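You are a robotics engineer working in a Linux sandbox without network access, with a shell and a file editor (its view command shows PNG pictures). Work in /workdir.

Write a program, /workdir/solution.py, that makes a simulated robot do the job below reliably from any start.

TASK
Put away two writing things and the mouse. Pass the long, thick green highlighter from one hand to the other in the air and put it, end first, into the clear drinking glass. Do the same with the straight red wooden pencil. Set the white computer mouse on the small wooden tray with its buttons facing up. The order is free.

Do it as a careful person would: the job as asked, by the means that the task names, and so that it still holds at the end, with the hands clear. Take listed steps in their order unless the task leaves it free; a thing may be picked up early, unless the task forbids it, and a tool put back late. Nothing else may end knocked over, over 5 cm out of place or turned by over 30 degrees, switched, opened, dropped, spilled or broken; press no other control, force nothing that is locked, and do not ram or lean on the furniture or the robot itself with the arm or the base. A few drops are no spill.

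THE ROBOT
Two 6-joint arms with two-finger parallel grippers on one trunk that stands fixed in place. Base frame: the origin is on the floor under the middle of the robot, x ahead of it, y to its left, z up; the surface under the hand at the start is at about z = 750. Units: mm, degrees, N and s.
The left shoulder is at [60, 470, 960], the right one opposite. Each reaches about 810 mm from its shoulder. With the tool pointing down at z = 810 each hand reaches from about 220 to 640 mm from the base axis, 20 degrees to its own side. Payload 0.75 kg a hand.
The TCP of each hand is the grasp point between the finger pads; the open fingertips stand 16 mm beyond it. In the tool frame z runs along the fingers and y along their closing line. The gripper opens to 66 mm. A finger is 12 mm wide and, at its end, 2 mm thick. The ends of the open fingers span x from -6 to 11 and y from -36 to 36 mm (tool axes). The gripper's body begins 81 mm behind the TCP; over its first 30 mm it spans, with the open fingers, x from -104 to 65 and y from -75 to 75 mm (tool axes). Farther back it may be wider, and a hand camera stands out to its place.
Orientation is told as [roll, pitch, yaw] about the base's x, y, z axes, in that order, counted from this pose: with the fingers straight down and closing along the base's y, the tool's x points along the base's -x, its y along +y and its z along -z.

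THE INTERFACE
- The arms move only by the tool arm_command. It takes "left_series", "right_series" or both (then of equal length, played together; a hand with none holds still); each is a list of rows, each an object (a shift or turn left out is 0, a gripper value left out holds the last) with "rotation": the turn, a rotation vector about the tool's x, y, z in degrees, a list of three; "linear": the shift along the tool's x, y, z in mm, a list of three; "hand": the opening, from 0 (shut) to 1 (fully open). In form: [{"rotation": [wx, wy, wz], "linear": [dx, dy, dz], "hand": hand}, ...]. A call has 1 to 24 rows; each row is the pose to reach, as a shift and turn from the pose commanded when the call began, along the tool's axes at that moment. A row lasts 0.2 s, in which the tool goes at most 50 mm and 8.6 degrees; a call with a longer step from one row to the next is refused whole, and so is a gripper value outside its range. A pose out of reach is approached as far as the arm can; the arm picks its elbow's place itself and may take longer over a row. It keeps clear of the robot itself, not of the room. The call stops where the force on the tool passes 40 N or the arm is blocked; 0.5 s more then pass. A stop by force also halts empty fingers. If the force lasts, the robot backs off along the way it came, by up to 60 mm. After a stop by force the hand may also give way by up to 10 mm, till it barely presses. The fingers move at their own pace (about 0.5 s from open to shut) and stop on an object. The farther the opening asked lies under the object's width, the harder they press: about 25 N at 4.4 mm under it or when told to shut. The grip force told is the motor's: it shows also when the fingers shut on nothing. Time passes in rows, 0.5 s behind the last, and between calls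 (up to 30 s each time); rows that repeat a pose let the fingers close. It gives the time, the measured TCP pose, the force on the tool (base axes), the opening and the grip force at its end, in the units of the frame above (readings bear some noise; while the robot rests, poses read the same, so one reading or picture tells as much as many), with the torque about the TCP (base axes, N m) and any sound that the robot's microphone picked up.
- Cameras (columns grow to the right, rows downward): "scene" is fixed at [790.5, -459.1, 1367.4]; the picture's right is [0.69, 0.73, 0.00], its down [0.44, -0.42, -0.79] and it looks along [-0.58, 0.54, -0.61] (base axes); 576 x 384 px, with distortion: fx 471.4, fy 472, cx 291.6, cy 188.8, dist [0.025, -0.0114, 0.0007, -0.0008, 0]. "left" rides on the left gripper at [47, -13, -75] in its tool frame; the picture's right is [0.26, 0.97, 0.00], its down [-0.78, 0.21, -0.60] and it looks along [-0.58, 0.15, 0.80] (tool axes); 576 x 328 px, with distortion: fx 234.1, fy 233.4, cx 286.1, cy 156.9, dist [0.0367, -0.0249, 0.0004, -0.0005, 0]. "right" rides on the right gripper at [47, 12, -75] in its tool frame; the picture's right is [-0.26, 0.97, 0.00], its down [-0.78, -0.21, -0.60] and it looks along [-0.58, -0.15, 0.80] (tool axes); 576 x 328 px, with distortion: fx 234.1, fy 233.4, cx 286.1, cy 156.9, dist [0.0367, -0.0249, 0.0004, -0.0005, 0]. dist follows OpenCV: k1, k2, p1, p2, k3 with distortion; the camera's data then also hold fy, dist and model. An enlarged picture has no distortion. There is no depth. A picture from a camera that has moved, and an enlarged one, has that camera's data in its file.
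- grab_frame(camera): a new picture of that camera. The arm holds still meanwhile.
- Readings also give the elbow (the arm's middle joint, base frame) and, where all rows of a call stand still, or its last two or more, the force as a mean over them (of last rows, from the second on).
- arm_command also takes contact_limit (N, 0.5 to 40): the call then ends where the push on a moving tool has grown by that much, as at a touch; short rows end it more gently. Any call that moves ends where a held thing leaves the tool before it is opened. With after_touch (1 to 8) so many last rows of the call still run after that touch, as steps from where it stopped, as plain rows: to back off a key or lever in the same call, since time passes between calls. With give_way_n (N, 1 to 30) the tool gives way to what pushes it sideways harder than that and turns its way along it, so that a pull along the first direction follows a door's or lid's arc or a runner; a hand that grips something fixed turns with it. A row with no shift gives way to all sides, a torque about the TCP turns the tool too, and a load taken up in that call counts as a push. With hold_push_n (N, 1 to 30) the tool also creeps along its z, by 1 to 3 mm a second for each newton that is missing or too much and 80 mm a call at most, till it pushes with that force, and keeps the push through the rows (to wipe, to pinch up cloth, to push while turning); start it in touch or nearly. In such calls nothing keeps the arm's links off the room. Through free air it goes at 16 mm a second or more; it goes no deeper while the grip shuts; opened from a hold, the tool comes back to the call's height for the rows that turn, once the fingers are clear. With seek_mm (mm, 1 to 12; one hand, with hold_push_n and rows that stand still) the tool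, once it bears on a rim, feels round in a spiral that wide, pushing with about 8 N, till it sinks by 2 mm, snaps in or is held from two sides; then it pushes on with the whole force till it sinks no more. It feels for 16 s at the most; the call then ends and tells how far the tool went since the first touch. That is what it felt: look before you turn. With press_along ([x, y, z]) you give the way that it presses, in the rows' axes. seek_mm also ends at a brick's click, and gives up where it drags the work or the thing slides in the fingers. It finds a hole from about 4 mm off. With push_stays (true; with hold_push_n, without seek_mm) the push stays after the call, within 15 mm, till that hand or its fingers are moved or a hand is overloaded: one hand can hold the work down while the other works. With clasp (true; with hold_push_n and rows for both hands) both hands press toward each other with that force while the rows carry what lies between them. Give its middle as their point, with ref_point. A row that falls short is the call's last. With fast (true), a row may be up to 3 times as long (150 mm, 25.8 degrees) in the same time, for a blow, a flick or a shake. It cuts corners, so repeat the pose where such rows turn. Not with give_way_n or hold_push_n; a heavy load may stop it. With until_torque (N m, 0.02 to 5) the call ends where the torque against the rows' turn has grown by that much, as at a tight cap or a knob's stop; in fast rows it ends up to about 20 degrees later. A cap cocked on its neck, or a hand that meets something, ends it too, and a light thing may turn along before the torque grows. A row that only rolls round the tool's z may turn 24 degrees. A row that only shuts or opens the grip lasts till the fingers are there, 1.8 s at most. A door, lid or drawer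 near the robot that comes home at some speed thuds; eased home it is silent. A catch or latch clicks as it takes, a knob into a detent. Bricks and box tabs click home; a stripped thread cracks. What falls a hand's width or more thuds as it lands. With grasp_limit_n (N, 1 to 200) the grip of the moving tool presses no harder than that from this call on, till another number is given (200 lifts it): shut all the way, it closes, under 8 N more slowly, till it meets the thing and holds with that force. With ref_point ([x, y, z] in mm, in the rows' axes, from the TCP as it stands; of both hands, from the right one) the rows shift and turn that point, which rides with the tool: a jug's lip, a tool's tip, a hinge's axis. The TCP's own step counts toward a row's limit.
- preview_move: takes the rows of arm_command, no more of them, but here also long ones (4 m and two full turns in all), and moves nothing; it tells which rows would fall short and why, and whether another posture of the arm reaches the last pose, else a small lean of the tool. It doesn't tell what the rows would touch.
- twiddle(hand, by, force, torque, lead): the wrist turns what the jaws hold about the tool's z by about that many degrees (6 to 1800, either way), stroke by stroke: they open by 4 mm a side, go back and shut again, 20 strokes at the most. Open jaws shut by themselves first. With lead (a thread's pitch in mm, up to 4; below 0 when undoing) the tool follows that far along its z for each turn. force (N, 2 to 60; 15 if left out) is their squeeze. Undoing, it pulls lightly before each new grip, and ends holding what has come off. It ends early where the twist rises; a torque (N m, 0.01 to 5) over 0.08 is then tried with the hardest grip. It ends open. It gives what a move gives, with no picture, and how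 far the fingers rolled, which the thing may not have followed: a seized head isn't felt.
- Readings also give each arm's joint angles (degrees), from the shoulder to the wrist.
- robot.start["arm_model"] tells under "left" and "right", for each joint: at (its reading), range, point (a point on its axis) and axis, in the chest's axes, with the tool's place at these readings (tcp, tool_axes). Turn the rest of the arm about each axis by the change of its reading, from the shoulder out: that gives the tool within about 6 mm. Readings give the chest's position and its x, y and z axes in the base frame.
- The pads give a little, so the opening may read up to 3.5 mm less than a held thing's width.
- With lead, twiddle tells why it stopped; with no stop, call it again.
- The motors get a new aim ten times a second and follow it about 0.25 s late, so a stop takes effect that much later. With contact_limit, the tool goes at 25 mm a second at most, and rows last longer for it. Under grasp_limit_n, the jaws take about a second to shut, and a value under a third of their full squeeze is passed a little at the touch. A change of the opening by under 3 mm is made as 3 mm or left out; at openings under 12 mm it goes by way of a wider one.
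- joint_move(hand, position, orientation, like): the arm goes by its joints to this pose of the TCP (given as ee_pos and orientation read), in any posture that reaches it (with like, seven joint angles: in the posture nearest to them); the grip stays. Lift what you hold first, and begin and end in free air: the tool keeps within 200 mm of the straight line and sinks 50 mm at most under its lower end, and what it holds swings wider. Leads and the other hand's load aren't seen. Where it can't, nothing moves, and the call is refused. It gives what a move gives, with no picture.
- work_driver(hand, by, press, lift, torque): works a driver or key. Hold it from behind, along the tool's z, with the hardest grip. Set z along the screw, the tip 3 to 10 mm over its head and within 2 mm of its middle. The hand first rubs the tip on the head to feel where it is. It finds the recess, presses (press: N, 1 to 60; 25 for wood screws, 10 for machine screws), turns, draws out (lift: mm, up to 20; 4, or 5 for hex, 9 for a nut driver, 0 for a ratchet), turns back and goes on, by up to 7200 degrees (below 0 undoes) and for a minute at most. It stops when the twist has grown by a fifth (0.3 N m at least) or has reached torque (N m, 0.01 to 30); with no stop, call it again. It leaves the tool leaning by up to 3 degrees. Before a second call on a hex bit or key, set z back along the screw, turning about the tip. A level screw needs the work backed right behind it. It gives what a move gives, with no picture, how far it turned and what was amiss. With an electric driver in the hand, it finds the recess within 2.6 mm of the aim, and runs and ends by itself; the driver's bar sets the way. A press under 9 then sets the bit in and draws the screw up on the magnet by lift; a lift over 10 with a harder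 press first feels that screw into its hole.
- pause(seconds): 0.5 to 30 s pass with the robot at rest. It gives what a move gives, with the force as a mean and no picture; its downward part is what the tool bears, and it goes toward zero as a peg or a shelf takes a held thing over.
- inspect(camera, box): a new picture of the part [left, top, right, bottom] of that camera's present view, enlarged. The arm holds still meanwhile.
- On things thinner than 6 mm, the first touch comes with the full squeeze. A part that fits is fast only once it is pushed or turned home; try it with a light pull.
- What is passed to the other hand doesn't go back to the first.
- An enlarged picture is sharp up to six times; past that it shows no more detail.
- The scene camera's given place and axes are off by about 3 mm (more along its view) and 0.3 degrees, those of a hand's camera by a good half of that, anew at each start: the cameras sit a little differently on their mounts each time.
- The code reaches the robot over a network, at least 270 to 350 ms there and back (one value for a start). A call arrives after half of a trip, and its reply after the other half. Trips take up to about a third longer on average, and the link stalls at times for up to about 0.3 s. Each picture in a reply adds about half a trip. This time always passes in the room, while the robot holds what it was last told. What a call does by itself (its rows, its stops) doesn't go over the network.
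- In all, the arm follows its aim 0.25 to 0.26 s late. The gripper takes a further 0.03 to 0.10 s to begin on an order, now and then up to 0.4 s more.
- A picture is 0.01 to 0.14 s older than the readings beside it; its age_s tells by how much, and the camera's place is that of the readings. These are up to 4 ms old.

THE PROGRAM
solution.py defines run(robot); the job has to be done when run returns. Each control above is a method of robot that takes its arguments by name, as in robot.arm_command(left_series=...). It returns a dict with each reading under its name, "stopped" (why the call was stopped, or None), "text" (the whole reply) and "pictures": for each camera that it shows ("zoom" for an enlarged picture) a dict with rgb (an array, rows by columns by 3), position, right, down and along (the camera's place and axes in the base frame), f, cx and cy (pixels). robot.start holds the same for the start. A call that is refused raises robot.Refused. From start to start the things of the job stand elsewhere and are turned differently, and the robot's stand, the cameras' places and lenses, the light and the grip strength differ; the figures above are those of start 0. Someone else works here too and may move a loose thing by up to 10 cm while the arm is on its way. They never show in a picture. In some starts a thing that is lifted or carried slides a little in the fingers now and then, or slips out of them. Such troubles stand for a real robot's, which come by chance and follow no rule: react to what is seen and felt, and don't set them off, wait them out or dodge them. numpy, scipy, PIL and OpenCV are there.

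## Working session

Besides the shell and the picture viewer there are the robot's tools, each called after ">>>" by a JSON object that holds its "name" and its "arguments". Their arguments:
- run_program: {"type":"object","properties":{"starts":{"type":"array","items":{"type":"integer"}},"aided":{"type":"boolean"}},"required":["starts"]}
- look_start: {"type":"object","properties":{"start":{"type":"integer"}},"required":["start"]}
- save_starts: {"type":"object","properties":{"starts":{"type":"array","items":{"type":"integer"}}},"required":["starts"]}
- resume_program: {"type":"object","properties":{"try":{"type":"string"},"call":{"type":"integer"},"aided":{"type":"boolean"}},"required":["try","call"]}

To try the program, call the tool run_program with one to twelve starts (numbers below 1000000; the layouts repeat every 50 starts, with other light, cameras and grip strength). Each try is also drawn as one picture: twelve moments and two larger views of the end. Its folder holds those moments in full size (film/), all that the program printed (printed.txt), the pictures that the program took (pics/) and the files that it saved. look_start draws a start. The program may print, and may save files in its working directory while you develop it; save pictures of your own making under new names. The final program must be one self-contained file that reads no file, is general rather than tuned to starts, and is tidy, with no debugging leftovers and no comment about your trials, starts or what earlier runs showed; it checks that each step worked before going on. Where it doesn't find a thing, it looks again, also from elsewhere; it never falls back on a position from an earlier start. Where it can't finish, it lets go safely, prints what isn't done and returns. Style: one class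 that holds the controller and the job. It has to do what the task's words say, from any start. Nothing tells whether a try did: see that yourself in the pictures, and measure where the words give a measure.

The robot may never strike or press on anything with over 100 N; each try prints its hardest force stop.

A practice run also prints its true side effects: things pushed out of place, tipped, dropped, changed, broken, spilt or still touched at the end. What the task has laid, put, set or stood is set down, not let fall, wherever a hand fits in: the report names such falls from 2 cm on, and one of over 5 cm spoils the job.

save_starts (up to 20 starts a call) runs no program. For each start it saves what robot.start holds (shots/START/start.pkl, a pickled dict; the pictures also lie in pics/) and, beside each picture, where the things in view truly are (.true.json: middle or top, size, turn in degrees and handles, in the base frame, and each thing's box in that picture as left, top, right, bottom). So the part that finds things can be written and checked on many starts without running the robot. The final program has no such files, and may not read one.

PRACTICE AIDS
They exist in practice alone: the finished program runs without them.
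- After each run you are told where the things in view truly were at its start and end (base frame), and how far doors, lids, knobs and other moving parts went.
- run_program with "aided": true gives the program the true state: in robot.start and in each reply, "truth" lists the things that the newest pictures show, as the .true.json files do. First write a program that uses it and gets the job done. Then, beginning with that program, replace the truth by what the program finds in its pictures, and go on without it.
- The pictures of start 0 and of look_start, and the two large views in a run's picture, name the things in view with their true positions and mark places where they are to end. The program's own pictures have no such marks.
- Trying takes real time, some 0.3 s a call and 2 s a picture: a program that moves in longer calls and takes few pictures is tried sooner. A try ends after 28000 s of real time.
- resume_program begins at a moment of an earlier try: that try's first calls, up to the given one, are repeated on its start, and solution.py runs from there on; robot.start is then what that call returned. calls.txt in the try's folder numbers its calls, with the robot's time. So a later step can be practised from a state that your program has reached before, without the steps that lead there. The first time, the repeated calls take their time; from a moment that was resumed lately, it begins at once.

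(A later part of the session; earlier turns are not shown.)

```bash
cd /workdir; wc -l src/*.py solution.py; cat build.sh; cat src/b_shapes.py
```

```text
   101 src/a_geometry.py
   140 src/b_shapes.py
   165 src/c_pictures.py
   281 src/d_body.py
   269 src/e_moving.py
   183 src/f_seeing.py
   415 src/g_job.py
  1624 solution.py
  3178 total
#!/bin/bash
cd /workdir; cat src/[a-g]_*.py > solution.py; [ "$1" = final ] || cat dev/tail.py >> solution.py; python3 -m py_compile solution.py
# ---------------------------------------------------------------- shapes

def outline(shade, points, span=(-np.inf, np.inf)):
    """The silhouette of a convex part that is strong in a shade, as far as it lies in a span of x."""
    return Record(kind="outline", shades=shade.split(), points=points, span=span)


def border(shade, points, core=None):
    """A fixed curve with the shade on one side. It shows where it faces away from its core."""
    return Record(kind="border", shades=[shade], points=np.array(points, float), core=core)


def line(width, points, core=None):
    """A thin dark line."""
    return Record(kind="line", shades=["dark"], points=np.array(points, float), core=core, width=width)


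def band(shade, x, radius, side):
    """The end of a pen's coloured stretch, which goes on to the given side."""
    return border(shade, ring(x, radius)[::-side], (x, 0, 0))


def oval(length, width, power, count):
    """A closed curve between an ellipse (power 2) and a rectangle."""
    angle = np.linspace(0, 2 * np.pi, count + 1)
    circle = np.c_[np.cos(angle), np.sin(angle)]
    return np.sign(circle) * np.abs(circle) ** (2 / power) * [length / 2, width / 2]


def mouse_top(plan):
    """The points of the mouse's dome over these places; x points to the buttons."""
    share = (np.abs(plan / [55.4, 28.3]) ** 3.3).sum(1) ** (1 / 3.3)
    return np.c_[plan, 3.5 + (16 - plan[:, 0] / 58) * (1 - share.clip(0, 1) ** 2.75) ** (1 / 2.75)]


MOUSE_SHELL = np.vstack([mouse_top(oval(110.8, 56.6, 3.3, 36) * size) for size in (1, 0.99, 0.96, 0.9, 0.8, 0.6, 0.3)])
MARKER_BARREL = np.vstack([ring(-54, 7.4), ring(56, 8.1), ring(58.6, 7), ring(59.7, 4.5)])
OPAQUE = {"mouse": solid(MOUSE_SHELL[::3]), "highlighter": solid(np.vstack([ring(-61, 8, 8), ring(61, 8, 8)]))}
GLASS_RIM = ring(91.5, 39, 48)[:, [1, 2, 0]]
TRAY_BOX = block((-59.6, 59.6), (-39.6, 39.6), (0.3, 11.5))

# lift: height of the thing's origin when it lies on the table
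# opening, loose: of the fingers, to pick it up and to let it go
# grips: how far behind its middle and how high over its underside the fingertips close, the best first
# stub: how much of a pen stays behind the fingers of the hand that takes it over
# patch: shades, height, length, width and squareness of the outline to search for
THINGS = {
    "highlighter": Record(
        lift=8.5, length=122, girth=17, opening=31, loose=31, stub=18,
        grips=[(25, 0), (42, 0), (5, 0), (25, 3), (42, 3)], patch=("green", 8.5, 114, 17, 10),
        cloud=np.vstack([ring(x, 8.5, 6) for x in np.linspace(-61, 61, 13)]),
        edges=[outline("green", MARKER_BARREL, (-50, 54)), outline("green", MARKER_BARREL, (57, 62)),
               band("green", -54, 7.4, 1), band("green", 14.3, 8, -1), band("green", 17.9, 8, 1)]),
    "pencil": Record(
        lift=4, length=174, girth=8, opening=22, loose=24, stub=28,
        grips=[(25, 0), (45, 0), (5, 0), (62, 0)], patch=("red", 4, 133, 8, 10),
        cloud=np.vstack([ring(x, 4, 4) for x in np.linspace(-87, 87, 22)]),
        edges=[outline("red", np.vstack([ring(-63, 3.2), ring(72.3, 3.2)]), (-61, 67)),
               outline("red", np.vstack([ring(-85.8, 3.5), ring(-77.3, 3.5)])),
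               band("red", -63, 3.2, 1), band("red", 72.3, 3.2, -1)]),
    "mouse": Record(
        lift=0, girth=58, opening=66, loose=60.8, grips=[(4, 0), (4, 3), (18, 0), (18, 3), (4, 6)],
        patch=("blue white", 9, 112, 58, 2.8), cloud=MOUSE_SHELL[::2],
        edges=[*(outline("blue light dark", MOUSE_SHELL, span) for span in ((-60, -35), (-35, 35), (35, 60))),
               line(0.5, mouse_top(np.linspace((12.2, -22), (12.2, 22), 13)), (12, 0, -25)),
               line(0.5, mouse_top(np.linspace((13, 0), (48, 0), 10)), (20, 0, -60))]),
    "tray": Record(
        lift=0, patch=("brown", 8, 120, 80, 20), cloud=block(np.linspace(-60, 60, 13), np.linspace(-40, 40, 9), [12]),
        edges=[outline("brown", TRAY_BOX, span) for span in ((-61, -59), (-59, 59), (59, 61))]),
    "glass": Record(
        lift=0, patch=("thread", 91.5, 78, 78, 2),
        cloud=np.vstack([ring(z, 40)[:, [1, 2, 0]] for z in (30, 50, 70, 92)]),
        edges=[line(2.5, GLASS_RIM[start:start + 17], (0, 0, -9000)) for start in (0, 16, 32)]),
}

FINGER_SECTIONS = ((16, -3, 9, 0, 2), (-15, -13, 18, 2, 17), (-55, -25, 33, 6, 27), (-76, -25, 33, 6, 27))
FINGER = np.vstack([block(s[1:3], s[3:5], s[:1]) for s in FINGER_SECTIONS])  # y counts from the pad
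FINGERS = {side: solid(FINGER * [1, side, 1]) for side in (1, -1)}
FINGER_EDGE = np.array([[-10.4, 2.3, -10], [-1.3, -0.1, 16], [8, -0.1, 16], [8.3, 1.4, 16], [13.2, 14.1, -10]])
PALM = [solid(corners) for corners in (
    block((-35, 35), (-75, 75), (-103, -78)),      # rail
    block((-104, -30), (-28, 28), (-145, -92)),    # box on the back
    block((35, 70), (-30, 30), (-100, -70)),       # camera
    block((-38, 38), (-45, 45), (-240, -103)))]    # wrist


def finger_edges(width):
    """The outlines of both fingers as the hand's own camera sees them."""
    points = FINGER_EDGE + [0, width / 2, 0]
    return [border("dark", points), border("dark", points[::-1] * [1, -1, 1])]


def lying(name, pose):
    """The pose of a thing that lies on the table right under this one."""
    return frame((*pose[:2, 3], TABLE + THINGS[name].lift), turn(0, 0, heading(pose[:3, 0])))


PENS = ("highlighter", "pencil")
HOMES = {"mouse": "tray", "highlighter": "glass", "pencil": "glass"}
GLASS_FLOOR, GLASS_TOP = 12.0, 92.0
FLOOR_BORE, TOP_BORE = 31.0, 37.0  # the glass's inner radii
TRAY_HALF = (60.0, 40.0)  # half its length and width
TRAY_SEAT = 9.0  # between the tray's floor and its rim, on which the ends of the mouse come to rest
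PAD = np.array([3.0, 0.0, 7.0])  # the middle of the pads in the tool's frame
FIXED_OBSTACLES = np.vstack([
    block(range(620, 760, 35), range(-600, 601, 30), [TABLE + 65]),  # the clutter at the back of the table
    block([172], range(-600, 601, 20), (800, 830, 858)),             # the front and the top of the robot's trunk
    block((100, 135), range(-330, 331, 30), [858])])

HOVER = 45      # height of the fingertips for the look before a grasp
TOUCH = 2.5     # how far under the table the fingertips are aimed, to be sure that they reach it
CARRY = 36      # height at which a thing is carried over the table
BACK_OFF = 55   # how far a hand stays back from a pen before it takes it and after it lets go
OVER_RIM = 120  # from the floor of the glass to where a pen's lower end starts its way in
RELAY_COST = 7  # of setting a thing down on the way, to take it anew
ATTEMPTS = 7    # for each thing
SEARCHES = 3    # of the whole table with the hands' cameras, for each thing

# Standard deviations of shifts and turns
SCENE_ERROR = [4, 4, 6, 0.35, 0.35, 0.35]
ARM_ERRORS = {"joints": [2, 1.2, 1.2, 4, 2.5, 4], "lens": [1.3, 1.3, 2.5, 0.2, 0.2, 0.2],
              "play": [0.8, 0.8, 0.8, 0.12, 0.12, 0.12]}
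LYING = [6, 6, 0.1, 0.1, 0.1, 5]
PROPPED = [8, 8, 6, 7, 7, 6]
NUDGED = [1.5, 1.5, 0, 0, 0, 1.5]
GRIPPED = [2, 0.4, 1.5, 1, 3, 1]
SLID = np.array([4, 0.2, 2.5, 0.5, 5, 0.5])
LEANING = [4, 7, 7, 0.1, 9, 9]
SEATED = [4, 4, 3, 2, 3, 4]

# Each view's azimuth from the arm's own, elevation, distance and spin
CALIBRATION_VIEWS = [(0, 75, 360, 0), (10, 80, 290, 70), (-35, 52, 300, 20),
                     (0, 88, 260, -20), (35, 52, 300, -30), (0, 70, 280, -80)]

PLAN_CELL = 2.0      # things are searched for in a plan of the table with cells of this size
PLAN_MARGIN = 50     # cells along the plan's sides in which no thing's middle is looked for
GOOD_SUPPORT = 0.62  # share of a thing's visible edges that a picture has to show
MOST_SURPRISE = 45   # squared standard deviations by which one picture may move the belief
```

```bash
cd /workdir; cat src/e_moving.py
```

```text
    # ------------------------------------------------------------ planning moves

    def posture(self, hand, pose, near=None):
        """The joint readings at which the tool truly has this pose, or None where the arm can't take it well."""
        arm, offsets = self.arms[hand], self.mean[self.slots[hand, "joints"]]
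        pose = pose @ inv(nudge(self.mean[self.slots[hand, "play"]]))
        wrist = place(pose, place(inv(arm.home), arm.points[4])) - arm.shoulder
        if not 170 < norm(wrist) < norm(np.diff(arm.points[[1, 2, 4]], axis=0), axis=1).sum():
            return None
        if near is None:
            seed = np.array([arm.zero[0], 30, 80, 0, 70, 0.0])
            seed[0] += arm.axes[0, 2] * (heading(wrist) - heading(arm.points[4] - arm.shoulder))
            twist = self.chain(hand, seed)[0][:3, :3].T @ pose[:3, :3]
            seed[5] = (arm.axes[5] @ arm.home[:3, 2]) * heading([twist[0, 0] + twist[1, 1], twist[1, 0] - twist[0, 1]])
        q = self.invert(hand, pose, seed if near is None else near + offsets)
        if q is None:
            return None
        q = (q - offsets + 180) % 360 - 180
        within = (q > arm.limits[0] + 4).all() and (q < arm.limits[1] - 4).all()
        return q if within and q[2] > 27 and q[4] > 14 and abs(q[3]) < 130 else None

    @staticmethod
    def strain(q):
        """A cost for a stretched elbow, a straight wrist and joints near their ends."""
        if q is None:
            return np.inf
        excess = [(50 - q[2]) / 15, (44 - q[2]) / 4, (40 - q[4]) / 12, (abs(q[5]) - 130) / 15, (abs(q[3]) - 70) / 25]
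        return np.clip(excess, 0, None).sum()

    def obstacles(self, hand, but=(), other_q=None):
        """Points of all that this hand has to keep clear of."""
        things = [self.cloud(name) for name in self.anchors if name not in but and self.holder(name) != hand]
        if other(hand) not in but:
            q = self.arms[other(hand)].q if other_q is None else other_q
            things += [place(pose, body.cloud) for pose, body in self.solids(other(hand), q, self.width(other(hand)))]
        return np.vstack([FIXED_OBSTACLES, *things])

    def clearance(self, hand, q, obstacles, width=None):
        """The gap between the arm with its load and the obstacles, and their height over the table."""
        parts = self.solids(hand, q, self.width(hand) if width is None else width)
        gap = min(outside(body, place(inv(pose), obstacles)).min() for pose, body in parts)
        points = [place(pose, body.corners) for pose, body in parts]
        if self.load(hand):
            points.append(place(parts[2][0] @ self.in_tool(self.load(hand)), THINGS[self.load(hand)].cloud))
            gap = min(gap, cdist(points[-1], obstacles).min())
        return np.array([gap, np.vstack(points)[:, 2].min() - TABLE])

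    def cost(self, hand, pose, obstacles, width=None, least_gap=8):
        """How awkward and how tight a pose is; infinite where it can't be taken."""
        q = self.posture(hand, pose)
        if q is None:
            return np.inf
        gap, height = self.clearance(hand, q, obstacles, width)
        return self.strain(q) + max(0, least_gap + 15 - gap) / 5 if gap > least_gap and height > -4 else np.inf

    def cheapest(self, options, further_cost):
        """Of (cost, option) pairs, the option with the lowest total cost, or None; and that cost."""
        best, lowest = None, np.inf
        options = [(cost + self.variety * self.rng.random(), option) for cost, option in options]
        for cost, option in sorted(options, key=lambda pair: pair[0]):
            if cost >= lowest:
                break
            total = cost + further_cost(option)
            if total < lowest:
                best, lowest = option, total
        return best, lowest

    def straight(self, hand, start, end, pace):
        """Postures along the tool's straight line, gathering and losing speed gently; None if it can't be kept."""
        first, last = self.chain(hand, start)[0], self.chain(hand, end)[0]
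        steps = 1 + int(max(norm(last[:3, 3] - first[:3, 3]) / pace, norm(end - start) / 6))
        path = []
        for share in (1 - np.cos(np.linspace(0, np.pi, steps + 1)[1:])) / 2:
            blend = start + share * (end - start)
            pose = frame(first[:3, 3] + share * (last[:3, 3] - first[:3, 3]), self.chain(hand, blend)[0][:3, :3])
            q = self.invert(hand, pose, blend)
            if q is None or q[4] < min(12, start[4] - 2) or np.abs(q - blend).max() > 45:
                return None
            if (q != q.clip(*self.arms[hand].limits)).any():
                return None
            path.append(q)
        return path

    def detours(self, hand, start, end):
        """Lists of postures to pass on the way: none, then round by the side, then over the top, ever wider."""
        yield []
        middle = self.chain(hand, (start + end) / 2)[0]
        middle[:3, 3] = (self.chain(hand, start)[0] + self.chain(hand, end)[0])[:3, 3] / 2
        for shift in itertools.product((-50, -100, 50), (0, -60, 60), [0]):
            via = self.invert(hand, frame(shift) @ middle, (start + end) / 2)
            if via is not None and self.load(hand) == "mouse":
                yield [via]
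        for angle in (6, 12, 20, 30):
            start_up, middle_up, end_up = (q + [0, -angle, 0, 0, min(angle, 118 - q[4]), 0]
                                           for q in (start, (start + end) / 2, end))
            yield from ([middle_up], [end_up], [start_up], [start_up, end_up])
        for wide in range(0, 120, 2):
            shifts = map(frame, self.rng.uniform((-wide, -wide, 40), (wide, wide, 160), (2, 3)))
            vias = [self.invert(hand, shift @ self.chain(hand, q)[0], q) for shift, q in zip(shifts, (start, end))]
            yield [via for via in vias if via is not None]

    # ------------------------------------------------------------ moving

    def lag(self, hand, q, drive):
        """How far each joint's aim has to lead it against friction; drive is -1 to 1, the way it is to go."""
        tool, screws, _ = self.chain(hand, q)
        lever = np.degrees(screws[2, 1] + np.cross(screws[3:, 1], place(tool, (0, 0, -120)))[2])
        ahead = np.array([0.2, -0.15, 0.2, 0.3, 0.37, 0.27])
        back = np.array([-0.23, 0.0054 * lever, -1.05, -0.22, -0.37, -0.33])
        return (ahead + back) / 2 + drive * (ahead - back) / 2

    def went_through(self, hand, reply):
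        """Takes in the reply to a move. After a stop, the poses last commanded are only roughly known."""
        self.note(reply)
        if not reply["stopped"] and "out of reach" not in reply["text"]:
            return True
        for each in HANDS if reply["stopped"] else [hand]:
            arm = self.arms[each]
            arm.command, arm.aim, arm.sure = self.read_pose(reply, each), arm.q, False
        return False

    def send(self, hand, aims):
        """Commands the tool through these poses."""
        arm = self.arms[hand]
        poses = [arm.command]
        for aim in aims:
            start, step = poses[-1], between(poses[-1], aim)
            pieces = 1 + int(max(norm(step[:3]) / 45, norm(step[3:]) / 6.8))
            poses += [start @ nudge(step * (k + 1) / pieces) for k in range(pieces)]
        for first in range(1, len(poses), 20):
            steps = [between(arm.command, pose) for pose in poses[first:first + 20]]
            reply = self.robot.arm_command(**{hand + "_series": [
                {"linear": step[:3].tolist(), "rotation": step[3:].tolist()} for step in steps]})
            arm.command = poses[first:first + 20][-1]
            arrived = self.went_through(hand, reply) and norm(reply[hand + "_ee_pos"] - arm.command[:3, 3]) < 60
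            arm.sure &= arrived
            self.check_grips()
            if not arrived:
                raise RuntimeError(f"the {hand} arm fell short of its aim: {reply['stopped'] or 'out of reach'}")

    def steer(self, hand, path, leads):
        """Moves the joints along a path with their aims ahead by these leads. Their slack is first taken up gently."""
        arm = self.arms[hand]
        slack = arm.q + leads[0] - arm.aim
        aims = [arm.aim + share * slack for share in (0.55, 0.82, 0.95) if np.abs(slack).max() > 0.5]
        aims += list(np.add(path, leads))
        arm.aim = aims[-1]
        self.send(hand, [self.chain(hand, q)[0] for q in aims + aims[-1:]])

    def follow(self, hand, path):
        """Moves the joints along a path, making up for their friction."""
        arm, leads = self.arms[hand], []
        for index, q in enumerate(path):
            change = path[min(index + 1, len(path) - 1)] - (path[index - 1] if index else arm.q)
            arm.drive = np.where(np.abs(change) > 0.1, np.sign(change), arm.drive)
            leads.append(self.lag(hand, q, arm.drive))
        self.steer(hand, path, leads)

    def settle(self, hand, pose, tolerance):
        """Corrects what friction has left over. A joint that turns back stays short at first, so as not to hunt."""
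        arm, trim = self.arms[hand], np.zeros(6)
        for _ in range(6):
            goal, miss = self.posture(hand, pose, arm.q), between(self.pose(hand), pose)
            if goal is None or (norm(miss[:3]) < tolerance and norm(miss[3:]) < 0.8 * tolerance):
                return
            error = goal - arm.q
            drive = np.where(np.abs(error) > [0.05, 0.07, 0.08, 0.12, 0.12, 0.25], np.sign(error), 0)
            short = drive * [0.03, 0.2, 0.3, 0.05, 0.18, 0.05]
            trim = np.where(drive == arm.drive, trim + error.clip(-0.6, 0.6), -short) * np.abs(drive)
            arm.drive = drive
            self.steer(hand, [goal], [self.lag(hand, goal, drive) + trim])

    def relax(self, hand):
        """Lets the arm rest where it is, so that it no longer presses on what it touches."""
        self.arms[hand].drive = np.zeros(6)
        self.follow(hand, [self.arms[hand].q])

    def slide(self, hand, pose, tolerance=None, pace=8):
        """A short, slow, straight move near things."""
        arm = self.arms[hand]
        goal = self.posture(hand, pose, arm.q)
        path = None if goal is None or np.abs(goal - arm.q).max() > 60 else self.straight(hand, arm.q, goal, pace)
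        if path is None:
            raise RuntimeError(f"the {hand} hand can't get there in a straight line")
        self.follow(hand, path)
        if tolerance:
            self.settle(hand, pose, tolerance)

    def jump(self, hand, q):
        """A move by the joints in free air, after which the commanded pose is known."""
        arm = self.arms[hand]
        aim = q + self.lag(hand, q, 0)
        pose = self.chain(hand, aim)[0]
        angles = Rotation.from_matrix(pose[:3, :3] @ DOWN).as_euler("xyz", degrees=True)
        reply = self.robot.joint_move(hand=hand, position=pose[:3, 3].tolist(), orientation=angles.tolist(),
                                      like=np.insert(q, 2, 0).tolist())
        arm.command, arm.aim, arm.sure, arm.drive = pose, aim, True, np.zeros(6)
        self.went_through(hand, reply)

    def travel(self, hand, pose, but=()):
        """Goes to a pose by a way that keeps clear of the things, the table and the other arm."""
        arm, goal = self.arms[hand], self.posture(hand, pose)
        if goal is None:
            raise RuntimeError(f"the {hand} hand can't reach the place")
        if not arm.sure:
            self.jump(hand, arm.q)
        obstacles = self.obstacles(hand, but)
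        ends = [(self.chain(hand, q)[0][:3, 3], self.clearance(hand, q, obstacles)) for q in (arm.q, goal)]

        def clear(q):
            """Only near an end of the way that is tight itself may the way be tight."""
            spot = self.chain(hand, q)[0][:3, 3]
            needed = np.min([(20, 60), *(room + (norm(spot - end) / 15, 0) for end, room in ends)], 0) - 3
            return (self.clearance(hand, q, obstacles) > needed).all()

        for vias in self.detours(hand, arm.q, goal):
            stops = [arm.q, *vias, goal]
            legs = [self.straight(hand, a, b, 18 if self.load(hand) else 26) for a, b in zip(stops, stops[1:])]
            if all(legs) and all(map(clear, sum(legs, []))):
                return self.follow(hand, sum(legs, []))
        raise RuntimeError(f"the {hand} hand has no clear way")

    def grip(self, hand, width):
        """Opens or shuts the fingers, once more if a stop has halted them."""
        rows = [{"hand": float(np.clip(width / FULL_OPENING, 0, 1))}] * 3
        if not any(self.went_through(hand, self.robot.arm_command(**{hand + "_series": rows})) for _ in range(2)):
            raise RuntimeError(f"the {hand} fingers were stopped")

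    def open_wide(self, hand):
        if self.width(hand) < FULL_OPENING - 1.5:
            self.grip(hand, FULL_OPENING)

    def check_grips(self):
        """Raises if a thing has slipped out. It is then first looked for on the table under its last place."""
        for hand in HANDS:
            name = self.load(hand)
            if name and self.width(hand) < 0.35 * THINGS[name].girth:
                self.lay(name, *self.resting(name, self.pose(name)))
                raise RuntimeError(f"the {name} has left the {hand} hand")

    def parking(self, hand):
        return frame(self.arms[hand].shoulder + [240, 0, 120], DOWN)

    def park(self, hand):
        if norm(self.spot(hand) - self.parking(hand)[:3, 3]) > 40:
            self.travel(hand, self.parking(hand))

    def make_room(self, hand, spot):
        """Takes a hand out of the way of a place. With a load it stays over the table, and as low as it is."""
        if not self.load(hand):
            return self.park(hand)
        pose, obstacles = self.pose(hand), self.obstacles(hand)
        places = [np.array([self.inland + x, y, pose[2, 3]]) for x in (-50, 10) for y in range(-300, 301, 50)]
        options = [(max(0, 220 - norm((each - spot)[:2])) / 20 + norm(each - pose[:3, 3]) / 300,
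                    frame(each, pose[:3, :3])) for each in places]
        aside, _ = self.cheapest(options, lambda aside: self.cost(hand, aside, obstacles))
        if aside is not None:
            self.travel(hand, aside)

    def withdraw(self, hand, height):
        """Raises the hand straight up, as far of this height as the arm can."""
        arm = self.arms[hand]
        self.follow(hand, self.straight(hand, arm.q, self.lifted(hand, height), 10) or [arm.q])

    def lifted(self, hand, height):
        arm = self.arms[hand]
        q = self.posture(hand, raised(self.pose(hand), height), arm.q)
        return arm.q + np.array([0, -1, 0, 0, 1, 0]) * height / 9 if q is None else q
```

```bash
cd /workdir; cat src/f_seeing.py
```

```text
    # ------------------------------------------------------------ seeing

    def picture(self, camera, box=None):
        if box is None:
            view = develop(self.robot.grab_frame(camera=camera)["pictures"][camera])
        else:
            view = develop(self.robot.inspect(camera=camera, box=box)["pictures"]["zoom"])
        view.camera = camera
        if camera in HANDS:
            self.note_pose(camera, view.pose @ inv(self.arms[camera].mount), self.arms[camera].q)
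        return view

    def close_up(self, point, radius=110):
        """An enlarged picture of the scene round a point; the whole scene where the point lies outside it."""
        seen = place(inv(self.overview.pose), point)
        middle, half = pixels(self.overview, seen), radius * self.overview.focal / max(seen[2], 100)
        box = np.clip([middle - half, middle + half], 0, self.overview.size - 1).astype(int)
        return self.picture("scene", box.ravel().tolist() if (box[1] - box[0]).min() > 20 else None)

    def view_of(self, camera, name):
        if camera in HANDS:
            return self.picture(camera)
        return self.close_up(self.spot(name) + [0, 0, 50 * (name == "glass")])

    def sighted(self, view, name, points):
        """Where these points of a thing lie in the picture, and which of them show there, but for its contents."""
        camera, points = self.locate_camera(view, self.mean)[0], place(self.pose(name), points)
        where = pixels(view, place(inv(camera), points))
        inside = (np.abs(where - view.size / 2) < view.size / 2).all(1)
        screens = [each for each in OPAQUE if HOMES[each] != name]
        return where, inside & ~self.hidden(view.camera, camera[:3, 3], name, points, screens)

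    def in_sight(self, view, name):
        """The share of a thing that lies in the picture and is not hidden."""
        return self.sighted(view, name, GLASS_RIM if name == "glass" else THINGS[name].cloud)[1].mean()

    def red_throughout(self, view):
        """Whether red shows all along what is taken for the pencil, which tells it from a bent red lead."""
        where, shows = self.sighted(view, "pencil", block((-82, -55, -35, -15, 5, 25, 45, 65), [0], [0]))
        return (sample(view.shades["red"], where[None])[0][shows] > 0.12).all()

    def white_on_top(self, view):
        """Whether what is taken for the mouse is white, which tells it from the empty tray."""
        where, shows = self.sighted(view, "mouse", mouse_top(oval(80, 34, 2.8, 16)))
        return sample(view.shades["white"], where[None])[0] @ shows > 0.7 * shows.sum()

    def adopt(self, view, name, guesses, spread, least_sight=0.7):
        """Tries each guessed pose of a loose thing, and keeps the best if the picture agrees."""
        before = self.remember()
        best, highest = None, 0
        for guess in guesses:
            self.lay(name, guess, spread)
            fit = self.match(view, [name])
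            if fit.support.get(name, 0) > 0.72 and fit.score > highest and self.in_sight(view, name) > least_sight:
                best, highest = (fit, guess), fit.score
        if best is not None:
            self.lay(name, best[1], spread)
            self.mean, self.cov = best[0].mean, best[0].cov
            if name != "mouse" or self.white_on_top(view):
                return True
        self.restore(before)
        return False

    def search(self, view, name):
        """Looks for a thing anywhere on the table in this picture."""
        for guess in patches(view, self.locate_camera(view, self.mean)[0], THINGS[name]):
            near = self.close_up(guess[:3, 3] + [0, 0, THINGS[name].patch[1]]) if view.camera == "scene" else view
            turns = (0,) if name in ("glass", "tray") else (0, 180)
            guess, spread = self.resting(name, guess)
            if self.adopt(near, name, [guess @ frame(axes=turn(0, 0, angle)) for angle in turns], spread):
                return True
        return False

    def viewpoint(self, hand, target, azimuth, elevation, distance, spin=0):
        """A tool pose whose camera sees the target just beyond the fingertips, looking down along the azimuth."""
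        sight = np.array([-0.3, 0, 0.954])
        axes = turn(0, 0, azimuth) @ turn(0, elevation - 72.5, 0) @ DOWN @ turn(*sight * spin)
        return frame(target - axes @ (self.arms[hand].mount[:3, 3] + sight * distance), axes)

    def survey(self, hand, target, aside=0, elevation=70, distance=300, spin=0):
        """Takes a picture of a place on the table with a hand's camera, from as near this angle as the arm gets."""
        obstacles, outward = self.obstacles(hand), target - self.arms[hand].shoulder
        options = []
        for back, lower, further in itertools.product(range(0, 300, 50), (0, 12), (0, 60)):
            pose = self.viewpoint(hand, target - back * direction(heading(outward)), heading(outward) + aside,
                                  elevation - lower, distance + further, spin)
            options.append((back / 40 + lower / 8 + further / 40, raised(pose, max(0, TABLE + 150 - pose[2, 3]))))
        pose, _ = self.cheapest(options, lambda pose: self.cost(hand, pose, obstacles, least_gap=30))
        if pose is not None:
            self.travel(hand, pose)
        return self.picture(hand)

    def watch(self, hand, target, name, points):
        """Points a free hand's camera at the target, from where it sees these points past the other hand."""
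        obstacles = self.obstacles(hand)
        self.open_wide(hand)
        options = []
        for aside, elevation, distance in itertools.product((0, -25, 25, -50, 50), (60, 47, 36), (230, 300, 400)):
            pose = self.viewpoint(hand, target, heading(target - self.arms[hand].shoulder) + aside, elevation, distance)
            covered = self.hidden(hand, place(pose, self.arms[hand].mount[:3, 3]), name, points).mean()
            options.append((10 * covered + distance / 100 + abs(elevation - 50) / 15 + abs(aside) / 60, pose))
        pose, _ = self.cheapest(options, lambda pose: self.cost(hand, pose, obstacles, least_gap=45))
        if pose is not None:
            self.travel(hand, pose)

    def still_there(self, view, name):
        """Whether the picture shows a loose thing where it was last seen."""
        if name not in self.anchors:
            return False
        self.loosen(name, NUDGED)
        return name in self.absorb(view, self.anchors) and self.in_sight(view, name) > 0.55

    def found_in_scene(self, name):
        if name in self.anchors and self.still_there(self.view_of("scene", name), name):
            return True
        return self.search(self.picture("scene"), name)

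    def found_by_hand(self, name, target):
        """Looks at a place from the nearest free hand. What turns up anew has to show from another side as well."""
        hand = min(HANDS, key=lambda hand: (bool(self.load(hand)), norm(self.arms[hand].shoulder - target)))
        if not self.load(other(hand)):
            self.park(other(hand))
        self.open_wide(hand)
        view = self.survey(hand, target, distance=340)
        if self.still_there(view, name):
            return True
        last = self.pose(name) if name in self.anchors else None
        if not self.search(view, name):
            return False
        views = (self.survey(hand, self.spot(name), aside, 58) for aside in (35, -35))
        if (name != "pencil" or self.red_throughout(view)) and any(self.still_there(each, name) for each in views):
            return True
        self.anchors.pop(name) if last is None else self.lay(name, last)
        return False

    def find(self, name):
        """Makes sure where a loose thing is: where it was last seen, anywhere in the scene, or from the hands."""
        if self.found_in_scene(name):
            return
        last = self.spot(name) if name in self.anchors else np.array([self.inland, 0, TABLE])
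        for hand in sorted(HANDS, key=lambda hand: bool(self.load(hand))):
            self.make_room(hand, last)
        if self.found_in_scene(name):
            return
        scene = self.picture("scene")
        likely = [guess[:3, 3] for guess in patches(scene, self.locate_camera(scene, self.mean)[0], THINGS[name])]
        grid = block((self.inland + 70, self.inland - 70), range(-320, 321, 160), [TABLE])
        places = [last, *likely[:2], *sorted(grid, key=lambda each: norm(each - last))]
        places += [each + (70, 80, 0) for each in places]
        if self.losses[name] >= SEARCHES or not any(self.found_by_hand(name, target) for target in places):
            self.losses[name] += 1
            self.anchors.pop(name, None)
            raise RuntimeError(f"the {name} is nowhere to be seen")

    def calibrate(self, hand):
        """Finds an arm's offsets by looking at the things from all sides. Begins anew where the views don't agree."""
        shoulder, before = self.arms[hand].shoulder, self.remember()
        nearest = sorted((self.spot(name) for name in self.anchors), key=lambda spot: norm(spot - shoulder))
        side = np.sign(shoulder[1])
        target = np.mean(nearest[:3] or [[self.inland, 150 * side, TABLE]], 0)
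        for first in range(3):
            self.restore(before)
            sightings = 0
            for aside, elevation, distance, spin in np.roll(CALIBRATION_VIEWS, -first, 0):
                view = self.survey(hand, target, aside * side, elevation, distance, spin * side)
                sightings += len(set(self.absorb(view, [*self.anchors, hand], searches=5)) - {hand})
            if sightings >= 2 * len(self.anchors):
                break
        self.park(hand)

    def prepare(self):
        """Maps the things with the scene camera, calibrates the arms on them, and makes sure of each thing."""
        for hand in HANDS:
            self.jump(hand, self.posture(hand, self.parking(hand)))
        scene = self.picture("scene")
        for name in THINGS:
            self.search(scene, name)
        self.inland = np.mean([self.spot(name)[0] for name in self.anchors] or self.inland)
        for hand in HANDS:
            self.calibrate(hand)
        for name in THINGS:
            self.find(name)
```

```bash
cd /workdir; sed -n 1,330p src/g_job.py
```

```text
    def agreement(self, name, views):
        """Fits a thing to each picture in turn. Adds up by how much they bear it out or fall short of that."""
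        total = 0
        for view in views:
            fit = self.match(view, [name])
            margin = fit.support.get(name, GOOD_SUPPORT) - GOOD_SUPPORT
            if margin > 0:
                self.mean, self.cov = fit.mean, fit.cov
            total += margin
        return total

    def check_swing(self, name, views):
        """Raises if the pictures agree on a held thing at another angle between the pads, and notes that angle."""
        if all(self.match(view, [name]).support.get(name, 1) >= GOOD_SUPPORT for view in views):
            return
        hand, in_tool, before = self.holder(name), self.in_tool(name), self.remember()
        best, highest = None, max(0.1, self.agreement(name, views) + 0.25)
        for angle in range(-90, 91, 15):
            self.restore(before)
            self.attach(name, frame(PAD, turn(0, angle, 0)) @ frame(-PAD) @ in_tool, 2.5 * SLID, hand)
            agreement = self.agreement(name, views)
            if agreement > highest:
                best, highest = self.remember(), agreement
        self.restore(best or before)
        if best:
            raise RuntimeError(f"the {name} has shifted in the fingers")

    def verify(self, names, cameras):
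        """Measures the named things anew, allowing for a nudge or a slide. Raises if one of them isn't seen."""
        missing = list(names)
        for leeway in (1, 3):
            for name in missing:
                self.loosen(name, leeway * np.array(SLID if self.holder(name) else NUDGED))
            views = [self.view_of(camera, names[0]) for camera in cameras]
            if self.holder(names[0]):
                self.check_swing(names[0], views)
            seen = [name for view in views for name in self.absorb(view, self.anchors)]
            missing = [name for name in missing if name not in seen]
            if not missing:
                return
            self.note(self.robot.pause(seconds=0.5))
            self.check_grips()
        raise RuntimeError(f"the {missing[0]} is not where it was expected")

    # ------------------------------------------------------------ picking up and setting down

    @staticmethod
    def grasps(name):
        """Tool poses in the frame of a lying thing, each with a cost for its tilt and its place."""
        thing = THINGS[name]
        rolls = (0, -5, 5, -11, 11) if name in PENS else (0,)
        corners = block((-6, 6), (-thing.opening / 2 - 2, thing.opening / 2 + 2), [0])
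        for (rank, (back, up)), flip, pitch, roll in itertools.product(
                enumerate(thing.grips), (0, 180), (0, -10, 10, -21, 21, -32, 32), rolls):
            axes = turn(0, 0, flip) @ turn(roll, 0, 0) @ turn(0, pitch, 0) @ DOWN
            x = back if flip and name in PENS else -back
            tips = np.array([x, 0, 0]) + axes[:, 2] * ((corners @ axes[2]).max() + up - thing.lift) / axes[2, 2]
            yield 3 * rank + abs(pitch) / 16 + abs(roll) / 4, frame(tips - axes @ (PAD[0], 0, FINGERTIP), axes)

    def on_tray(self, name):
        return "tray" in self.anchors and (np.abs(between(self.pose("tray"), self.pose(name))[:2]) < TRAY_HALF).all()

    def plan_grasp(self, name, hands, onward_cost):
        """The best hand and grasp for a lying thing, counting what is to be done with it afterwards."""
        touchable = [name, "tray"] if self.on_tray(name) else [name]
        obstacles = {hand: self.obstacles(hand, [*touchable, other(hand)]) for hand in hands}

        def cost(option):
            hand, grasp = option
            total = sum(self.cost(hand, raised(self.pose(name) @ grasp, height), obstacles[hand],
                                  THINGS[name].opening, least_gap=3) for height in (0, HOVER)) / 2
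            return total + onward_cost(hand, inv(grasp)) if total < np.inf else total

        best, _ = self.cheapest([(tilt, (hand, grasp)) for hand in hands for tilt, grasp in self.grasps(name)], cost)
        if best is None:
            raise RuntimeError(f"the {name} can't be grasped where it lies")
        return best

    def take(self, name, hand):
        """Shuts the fingers on the thing, which lines it up between them, and checks that they hold it."""
        self.relax(hand)
        self.grip(hand, 0)
        if not -5.5 < self.width(hand) - THINGS[name].girth < 3 or self.reading[hand + "_grip_force"] < 8:
            raise RuntimeError(f"the {hand} hand missed the {name}")
        in_tool = inv(self.pose(hand)) @ self.pose(name)
        along, across = in_tool[:3, 0] * (1, 0, 1), np.array([0, np.copysign(1, in_tool[1, 1]), 0])
        along /= norm(along)
        lined_up = frame(in_tool[:3, 3] * (1, 0, 1), np.c_[along, across, np.cross(along, across)])
        self.attach(name, lined_up, GRIPPED, hand)

    def pick(self, name, hand, grasp):
        self.park(other(hand))
        hover = raised(self.pose(name) @ grasp, HOVER)
        if self.cost(hand, hover, self.obstacles(hand), FULL_OPENING, least_gap=12) < np.inf:
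            self.open_wide(hand)
        else:
            self.grip(hand, THINGS[name].opening)
        self.travel(hand, hover)
        self.verify([name], [hand])
        self.grip(hand, THINGS[name].opening)
        for height, tolerance in ((22, 1.5), (5, 1.2)):
            self.slide(hand, raised(self.pose(name) @ grasp, height), tolerance)
            self.verify([name], [hand])
        self.slide(hand, raised(self.pose(name) @ grasp, -TOUCH))
        self.take(name, hand)
        self.withdraw(hand, CARRY)
        self.verify([name], [hand])

    def release(self, name, spread):
        """Opens the fingers a little; the thing stays about where it is."""
        hand, pose = self.holder(name), self.pose(name)
        self.lay(name, pose, spread)
        self.grip(hand, THINGS[name].loose)

    @staticmethod
    def landing(in_tool, rest):
        """The tool's pose that sets a thing down at this pose, or as near it as the fingertips allow."""
        tool = rest @ inv(in_tool)
        return raised(tool, max(0, TABLE - place(tool, FINGER)[:, 2].min()))

    def rest_cost(self, hand, in_tool, rest, obstacles):
        return sum(self.cost(hand, raised(self.landing(in_tool, rest), up), obstacles) for up in (0, CARRY)) / 2

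    def set_aside(self, name):
        """Sets a held thing down on a free part of the table that both hands reach."""
        hand, in_tool, thing = self.holder(name), self.in_tool(name), THINGS[name]
        self.park(other(hand))
        obstacles = self.obstacles(hand)
        leans = [(0, 0), (0, 180), (12, 180), (24, 180)] if name in PENS else [(0, 0)]
        end = self.far_end(name) if name in PENS else np.eye(4)
        options = []
        for x, y, yaw, (pitch, roll) in itertools.product(
                self.inland + np.array([-75, -40, -5, 30]), range(-300, 301, 30), range(0, 360, 30), leans):
            rest = frame(axes=turn(0, 0, yaw) @ turn(0, pitch, 0) @ turn(roll, 0, 0)) @ inv(end)
            rest[:3, 3] = x, y, TABLE + thing.lift + rest[2, 3]
            far = max(norm(rest[:2, 3] - arm.shoulder[:2]) for arm in self.arms.values())
            options.append((max(0, far - 560) / 15 + pitch / 4 + norm(rest[:3, 3] - self.spot(name)) / 200, rest))
        rest, _ = self.cheapest(options, lambda rest: self.rest_cost(hand, in_tool, rest, obstacles))
        if rest is None:
            raise RuntimeError(f"there is no free place for the {name}")
        self.travel(hand, raised(self.landing(in_tool, rest), CARRY))
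        self.slide(hand, raised(self.landing(in_tool, rest), -1), pace=5)
        self.relax(hand)
        self.release(name, LYING)
        self.withdraw(hand, 70)
        self.lay(name, lying(name, rest))

    # ------------------------------------------------------------ the mouse

    def seats(self):
        return [self.pose("tray") @ frame((0, 0, TRAY_SEAT), turn(0, 0, flip)) for flip in (0, 180)]

    def seat_costs(self, hand, in_tool):
        obstacles = self.obstacles(hand, ["mouse", "tray", other(hand)])
        return [self.rest_cost(hand, in_tool, seat, obstacles) for seat in self.seats()]

    def mouse_cost(self, hand, in_tool):
        return min(*self.seat_costs(hand, in_tool), RELAY_COST)

    def put_mouse(self):
        """Sets the mouse on the tray; or on the table between the hands, where the same hand can't reach both."""
        self.find("tray")
        if not self.holder("mouse"):
            self.find("mouse")
            self.pick("mouse", *self.plan_grasp("mouse", HANDS, self.mouse_cost))
        hand = self.holder("mouse")
        costs = self.seat_costs(hand, self.in_tool("mouse"))
        if min(costs) == np.inf:
            return self.set_aside("mouse")
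        aim = lambda height: raised(self.landing(self.in_tool("mouse"), self.seats()[np.argmin(costs)]), height)
        self.travel(hand, aim(CARRY - TRAY_SEAT))
        self.verify(["mouse", "tray"], [hand, "scene"])
        self.slide(hand, aim(10), 1.5)
        self.verify(["mouse", "tray"], [hand, "scene"])
        self.slide(hand, aim(0), pace=4)
        self.release("mouse", SEATED)
        self.withdraw(hand, 70)
        self.check_home("mouse", hand)

    # ------------------------------------------------------------ the pens

    def far_end(self, name, in_tool=None):
        """A frame at the end of a held pen that is far from the fingers, in the pen's own; x leads out of the pen."""
        in_tool = self.in_tool(name) if in_tool is None else in_tool
        out = np.sign(in_tool[:3, 0] @ (in_tool[:3, 3] - PAD)) * np.array([1, 0, 0])
        up = np.cross(out, in_tool[1, :3])
        up /= norm(up)
        return frame(out * THINGS[name].length / 2, np.c_[out, np.cross(up, out), up])

    def plan_meeting(self, name):
        """Where the giving hand holds the pen out, and the taking hand's pose in the pen's frame."""
        giver, end, in_tool = self.holder(name), self.far_end(name), self.in_tool(name)
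        taker, side = other(giver), np.sign(self.arms[giver].shoulder[1])
        around = self.obstacles(giver, [taker])
        below = np.vstack([self.cloud(each)[:, :2] for each in self.anchors if each not in PENS])
        options = []
        for x, y, height, yaw, roll, twist in itertools.product(
                (-90, -50, -10, 30), (-90, -40, 10, 60, 110), (125, 165, 210),
                (-90, -70, -110, -50, -130), (-45, -20, 0, 20, 45), (-90, 90)):
            axes = turn(0, 0, yaw * side) @ turn(roll, 0, 0)
            pen = frame((self.inland + x, y * side, TABLE + height), axes) @ inv(end)
            clasp = end @ frame((-THINGS[name].stub, 0, 0), turn(twist, 0, 0) @ turn(0, -135, 0)) @ frame(-PAD)
            if (pen @ clasp)[2, 2] < 0.1:
                free = cdist(place(pen, THINGS[name].cloud[::9])[:, :2], below).min()
                risk = abs(x + 10) / 60 + abs(y + 40) / 100 + height / 60 + max(0, 45 - free) / 15
                options.append((risk, (pen, clasp)))

        def cost(option):
            pen, clasp = option
            q = self.posture(giver, pen @ inv(in_tool))
            if q is None or self.posture(taker, pen @ clasp) is None:
                return np.inf
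            obstacles = self.obstacles(taker, [name], q)
            return (self.cost(giver, pen @ inv(in_tool), around, least_gap=15)
                    + max(self.cost(taker, pen @ clasp @ frame((0, 0, -back)), obstacles, FULL_OPENING, least_gap=10)
                          for back in (0, BACK_OFF)))

        return self.cheapest(options, cost)[0]

    def hand_over(self, name):
        giver = self.holder(name)
        taker = other(giver)
        self.park(taker)
        plan = self.plan_meeting(name)
        if plan is None:
            self.set_aside(name)
            raise RuntimeError(f"the {name} can't be passed the way it is held")
        meeting, clasp = plan
        aim = lambda back: self.pose(name) @ clasp @ frame((0, 0, -back))
        self.open_wide(taker)
        self.travel(giver, meeting @ inv(self.in_tool(name)))
        self.verify([name], [giver, "scene"])
        self.travel(taker, aim(BACK_OFF))
        for back in (22, 0, 0):
            self.verify([name], [taker, giver])
            self.slide(taker, aim(back), 1.5)
        self.take(name, taker)
        self.takers[name] = taker
        self.grip(giver, 45)
        self.slide(giver, self.pose(giver) @ frame((0, 0, -BACK_OFF)))
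        self.verify([name], [giver, taker])
        self.park(giver)

    def ways_in(self, name):
        """Frames for a pen's lower end, from the foot of the glass, with costs for little room and little lean."""
        radius, glass = THINGS[name].girth / 2, self.spot("glass")
        others = [self.cloud(pen) - glass for pen in PENS if pen in self.done and pen in self.anchors]
        for azimuth, aside, half in itertools.product(range(0, 360, 30), (0, -14, 14, -19, 19), (14, 7)):
            lean = np.degrees(np.arctan2(2 * half, GLASS_TOP - GLASS_FLOOR))
            way = frame(axes=turn(0, 0, azimuth)) @ frame((-half, aside, GLASS_FLOOR + 2), turn(0, 90 + lean, 0))
            shaft = place(way, block(np.linspace(-THINGS[name].length, 0, 40), [0], [0]))
            walls = min(FLOOR_BORE + 3, TOP_BORE - 2) - np.hypot(half, aside)
            gap = min([walls] + [cdist(shaft, cloud).min() for cloud in others]) - radius
            if gap > 0:
                for spin in range(0, 360, 30):
                    yield max(0, 11 - gap) / 2 + (20 - lean) / 8, way @ frame(axes=turn(spin, 0, 0))

    def plan_insertion(self, name, hand, in_tool):
        """The best frame for the pen's lower end, from the foot of the glass, or None; and its cost."""
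        obstacles = self.obstacles(hand, [name, other(hand)])
        glass, from_end = frame(self.spot("glass")), inv(in_tool @ self.far_end(name, in_tool))

        def cost(way):
            over, inside = (glass @ way @ frame((-back, 0, 0)) @ from_end for back in (OVER_RIM, 0))
            if self.posture(hand, inside @ frame((0, 0, -BACK_OFF))) is None:
                return np.inf
            return sum(self.cost(hand, pose, obstacles, THINGS[name].loose, least_gap=2) for pose in (over, inside)) / 2

        return self.cheapest(self.ways_in(name), cost)

    def insert(self, name):
        hand, end = self.holder(name), self.far_end(name)
        way, _ = self.plan_insertion(name, hand, self.in_tool(name))
        if way is None:
            self.set_aside(name)
            raise RuntimeError(f"the {name} can't be put into the glass the way it is held")
        aim = lambda back: frame(self.spot("glass")) @ way @ frame((-back, 0, 0)) @ inv(self.in_tool(name) @ end)
        self.park(other(hand))
        self.travel(hand, aim(OVER_RIM))
        points = [place(aim(back) @ self.in_tool(name), THINGS[name].cloud) for back in (0, OVER_RIM)]
        points.append(place(self.pose("glass"), GLASS_RIM))
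        self.watch(other(hand), self.spot("glass") + (0, 0, 65), name, np.vstack(points))
        for back, tolerance in ((OVER_RIM - 20, 2.5), (12, 2.5), (0, None)):
            self.verify([name, "glass"], [other(hand), "scene", hand])
            self.slide(hand, aim(back), tolerance)
        self.release(name, LEANING)
        self.slide(hand, self.pose(hand) @ frame((0, 0, -BACK_OFF)))
        self.check_home(name, other(hand))

    def pen_cost(self, name, hand, in_tool):
        """How hard it will be to get a pen into the glass after this hand has picked it up like this."""
        if name not in self.takers:
            return max(0, norm(self.arms[other(hand)].shoulder - self.spot("glass")) - 650) / 8
        if norm((in_tool @ self.far_end(name, in_tool))[:3, 3] - PAD) < GLASS_TOP + 5:
            return RELAY_COST
        return min(self.plan_insertion(name, hand, in_tool)[1], RELAY_COST)

    def put_pen(self, name):
        """Picks a pen up, passes it to the other hand unless that has had it already, and puts it into the glass."""
        self.find("glass")
        if not self.holder(name):
            self.find(name)
            hands = [self.takers[name]] if name in self.takers else HANDS
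            self.pick(name, *self.plan_grasp(name, hands, partial(self.pen_cost, name)))
        if name not in self.takers:
            self.hand_over(name)
        self.insert(name)

    # ------------------------------------------------------------ checking and recovering

    def home_poses(self, name):
        """The poses in which a thing may rest where it is to end."""
        if name == "mouse":
            return self.seats()
        radius = THINGS[name].girth / 2
        lean = np.degrees(np.arctan2(FLOOR_BORE + TOP_BORE - 2 * radius - 4, GLASS_TOP - GLASS_FLOOR))
        foot = frame((radius + 2 - FLOOR_BORE, 0, GLASS_FLOOR + radius / 2), turn(0, lean - 90, 0))
        middle = foot @ frame((THINGS[name].length / 2, 0, 0))
        return [frame(self.spot("glass"), turn(0, 0, azimuth)) @ middle @ frame(axes=turn(0, 0, flip))
                for azimuth in range(0, 360, 30) for flip in (0, 180)]

    def is_home(self, name):
        pose = inv(self.pose(HOMES[name])) @ self.pose(name)
        if name == "mouse":
            return norm(pose[:2, 3]) < 7.5 and abs(pose[0, 0]) > 0.985 and pose[2, 2] > 0.98
        rise = np.sign(pose[2, 0]) * pose[:3, 0] * THINGS[name].length / 2
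        low, high = pose[:3, 3] - rise, pose[:3, 3] + rise
        if not low[2] < 35 < GLASS_TOP < high[2]:
            return False
        mouth = low + (high - low) * (GLASS_TOP - low[2]) / (high[2] - low[2])
```

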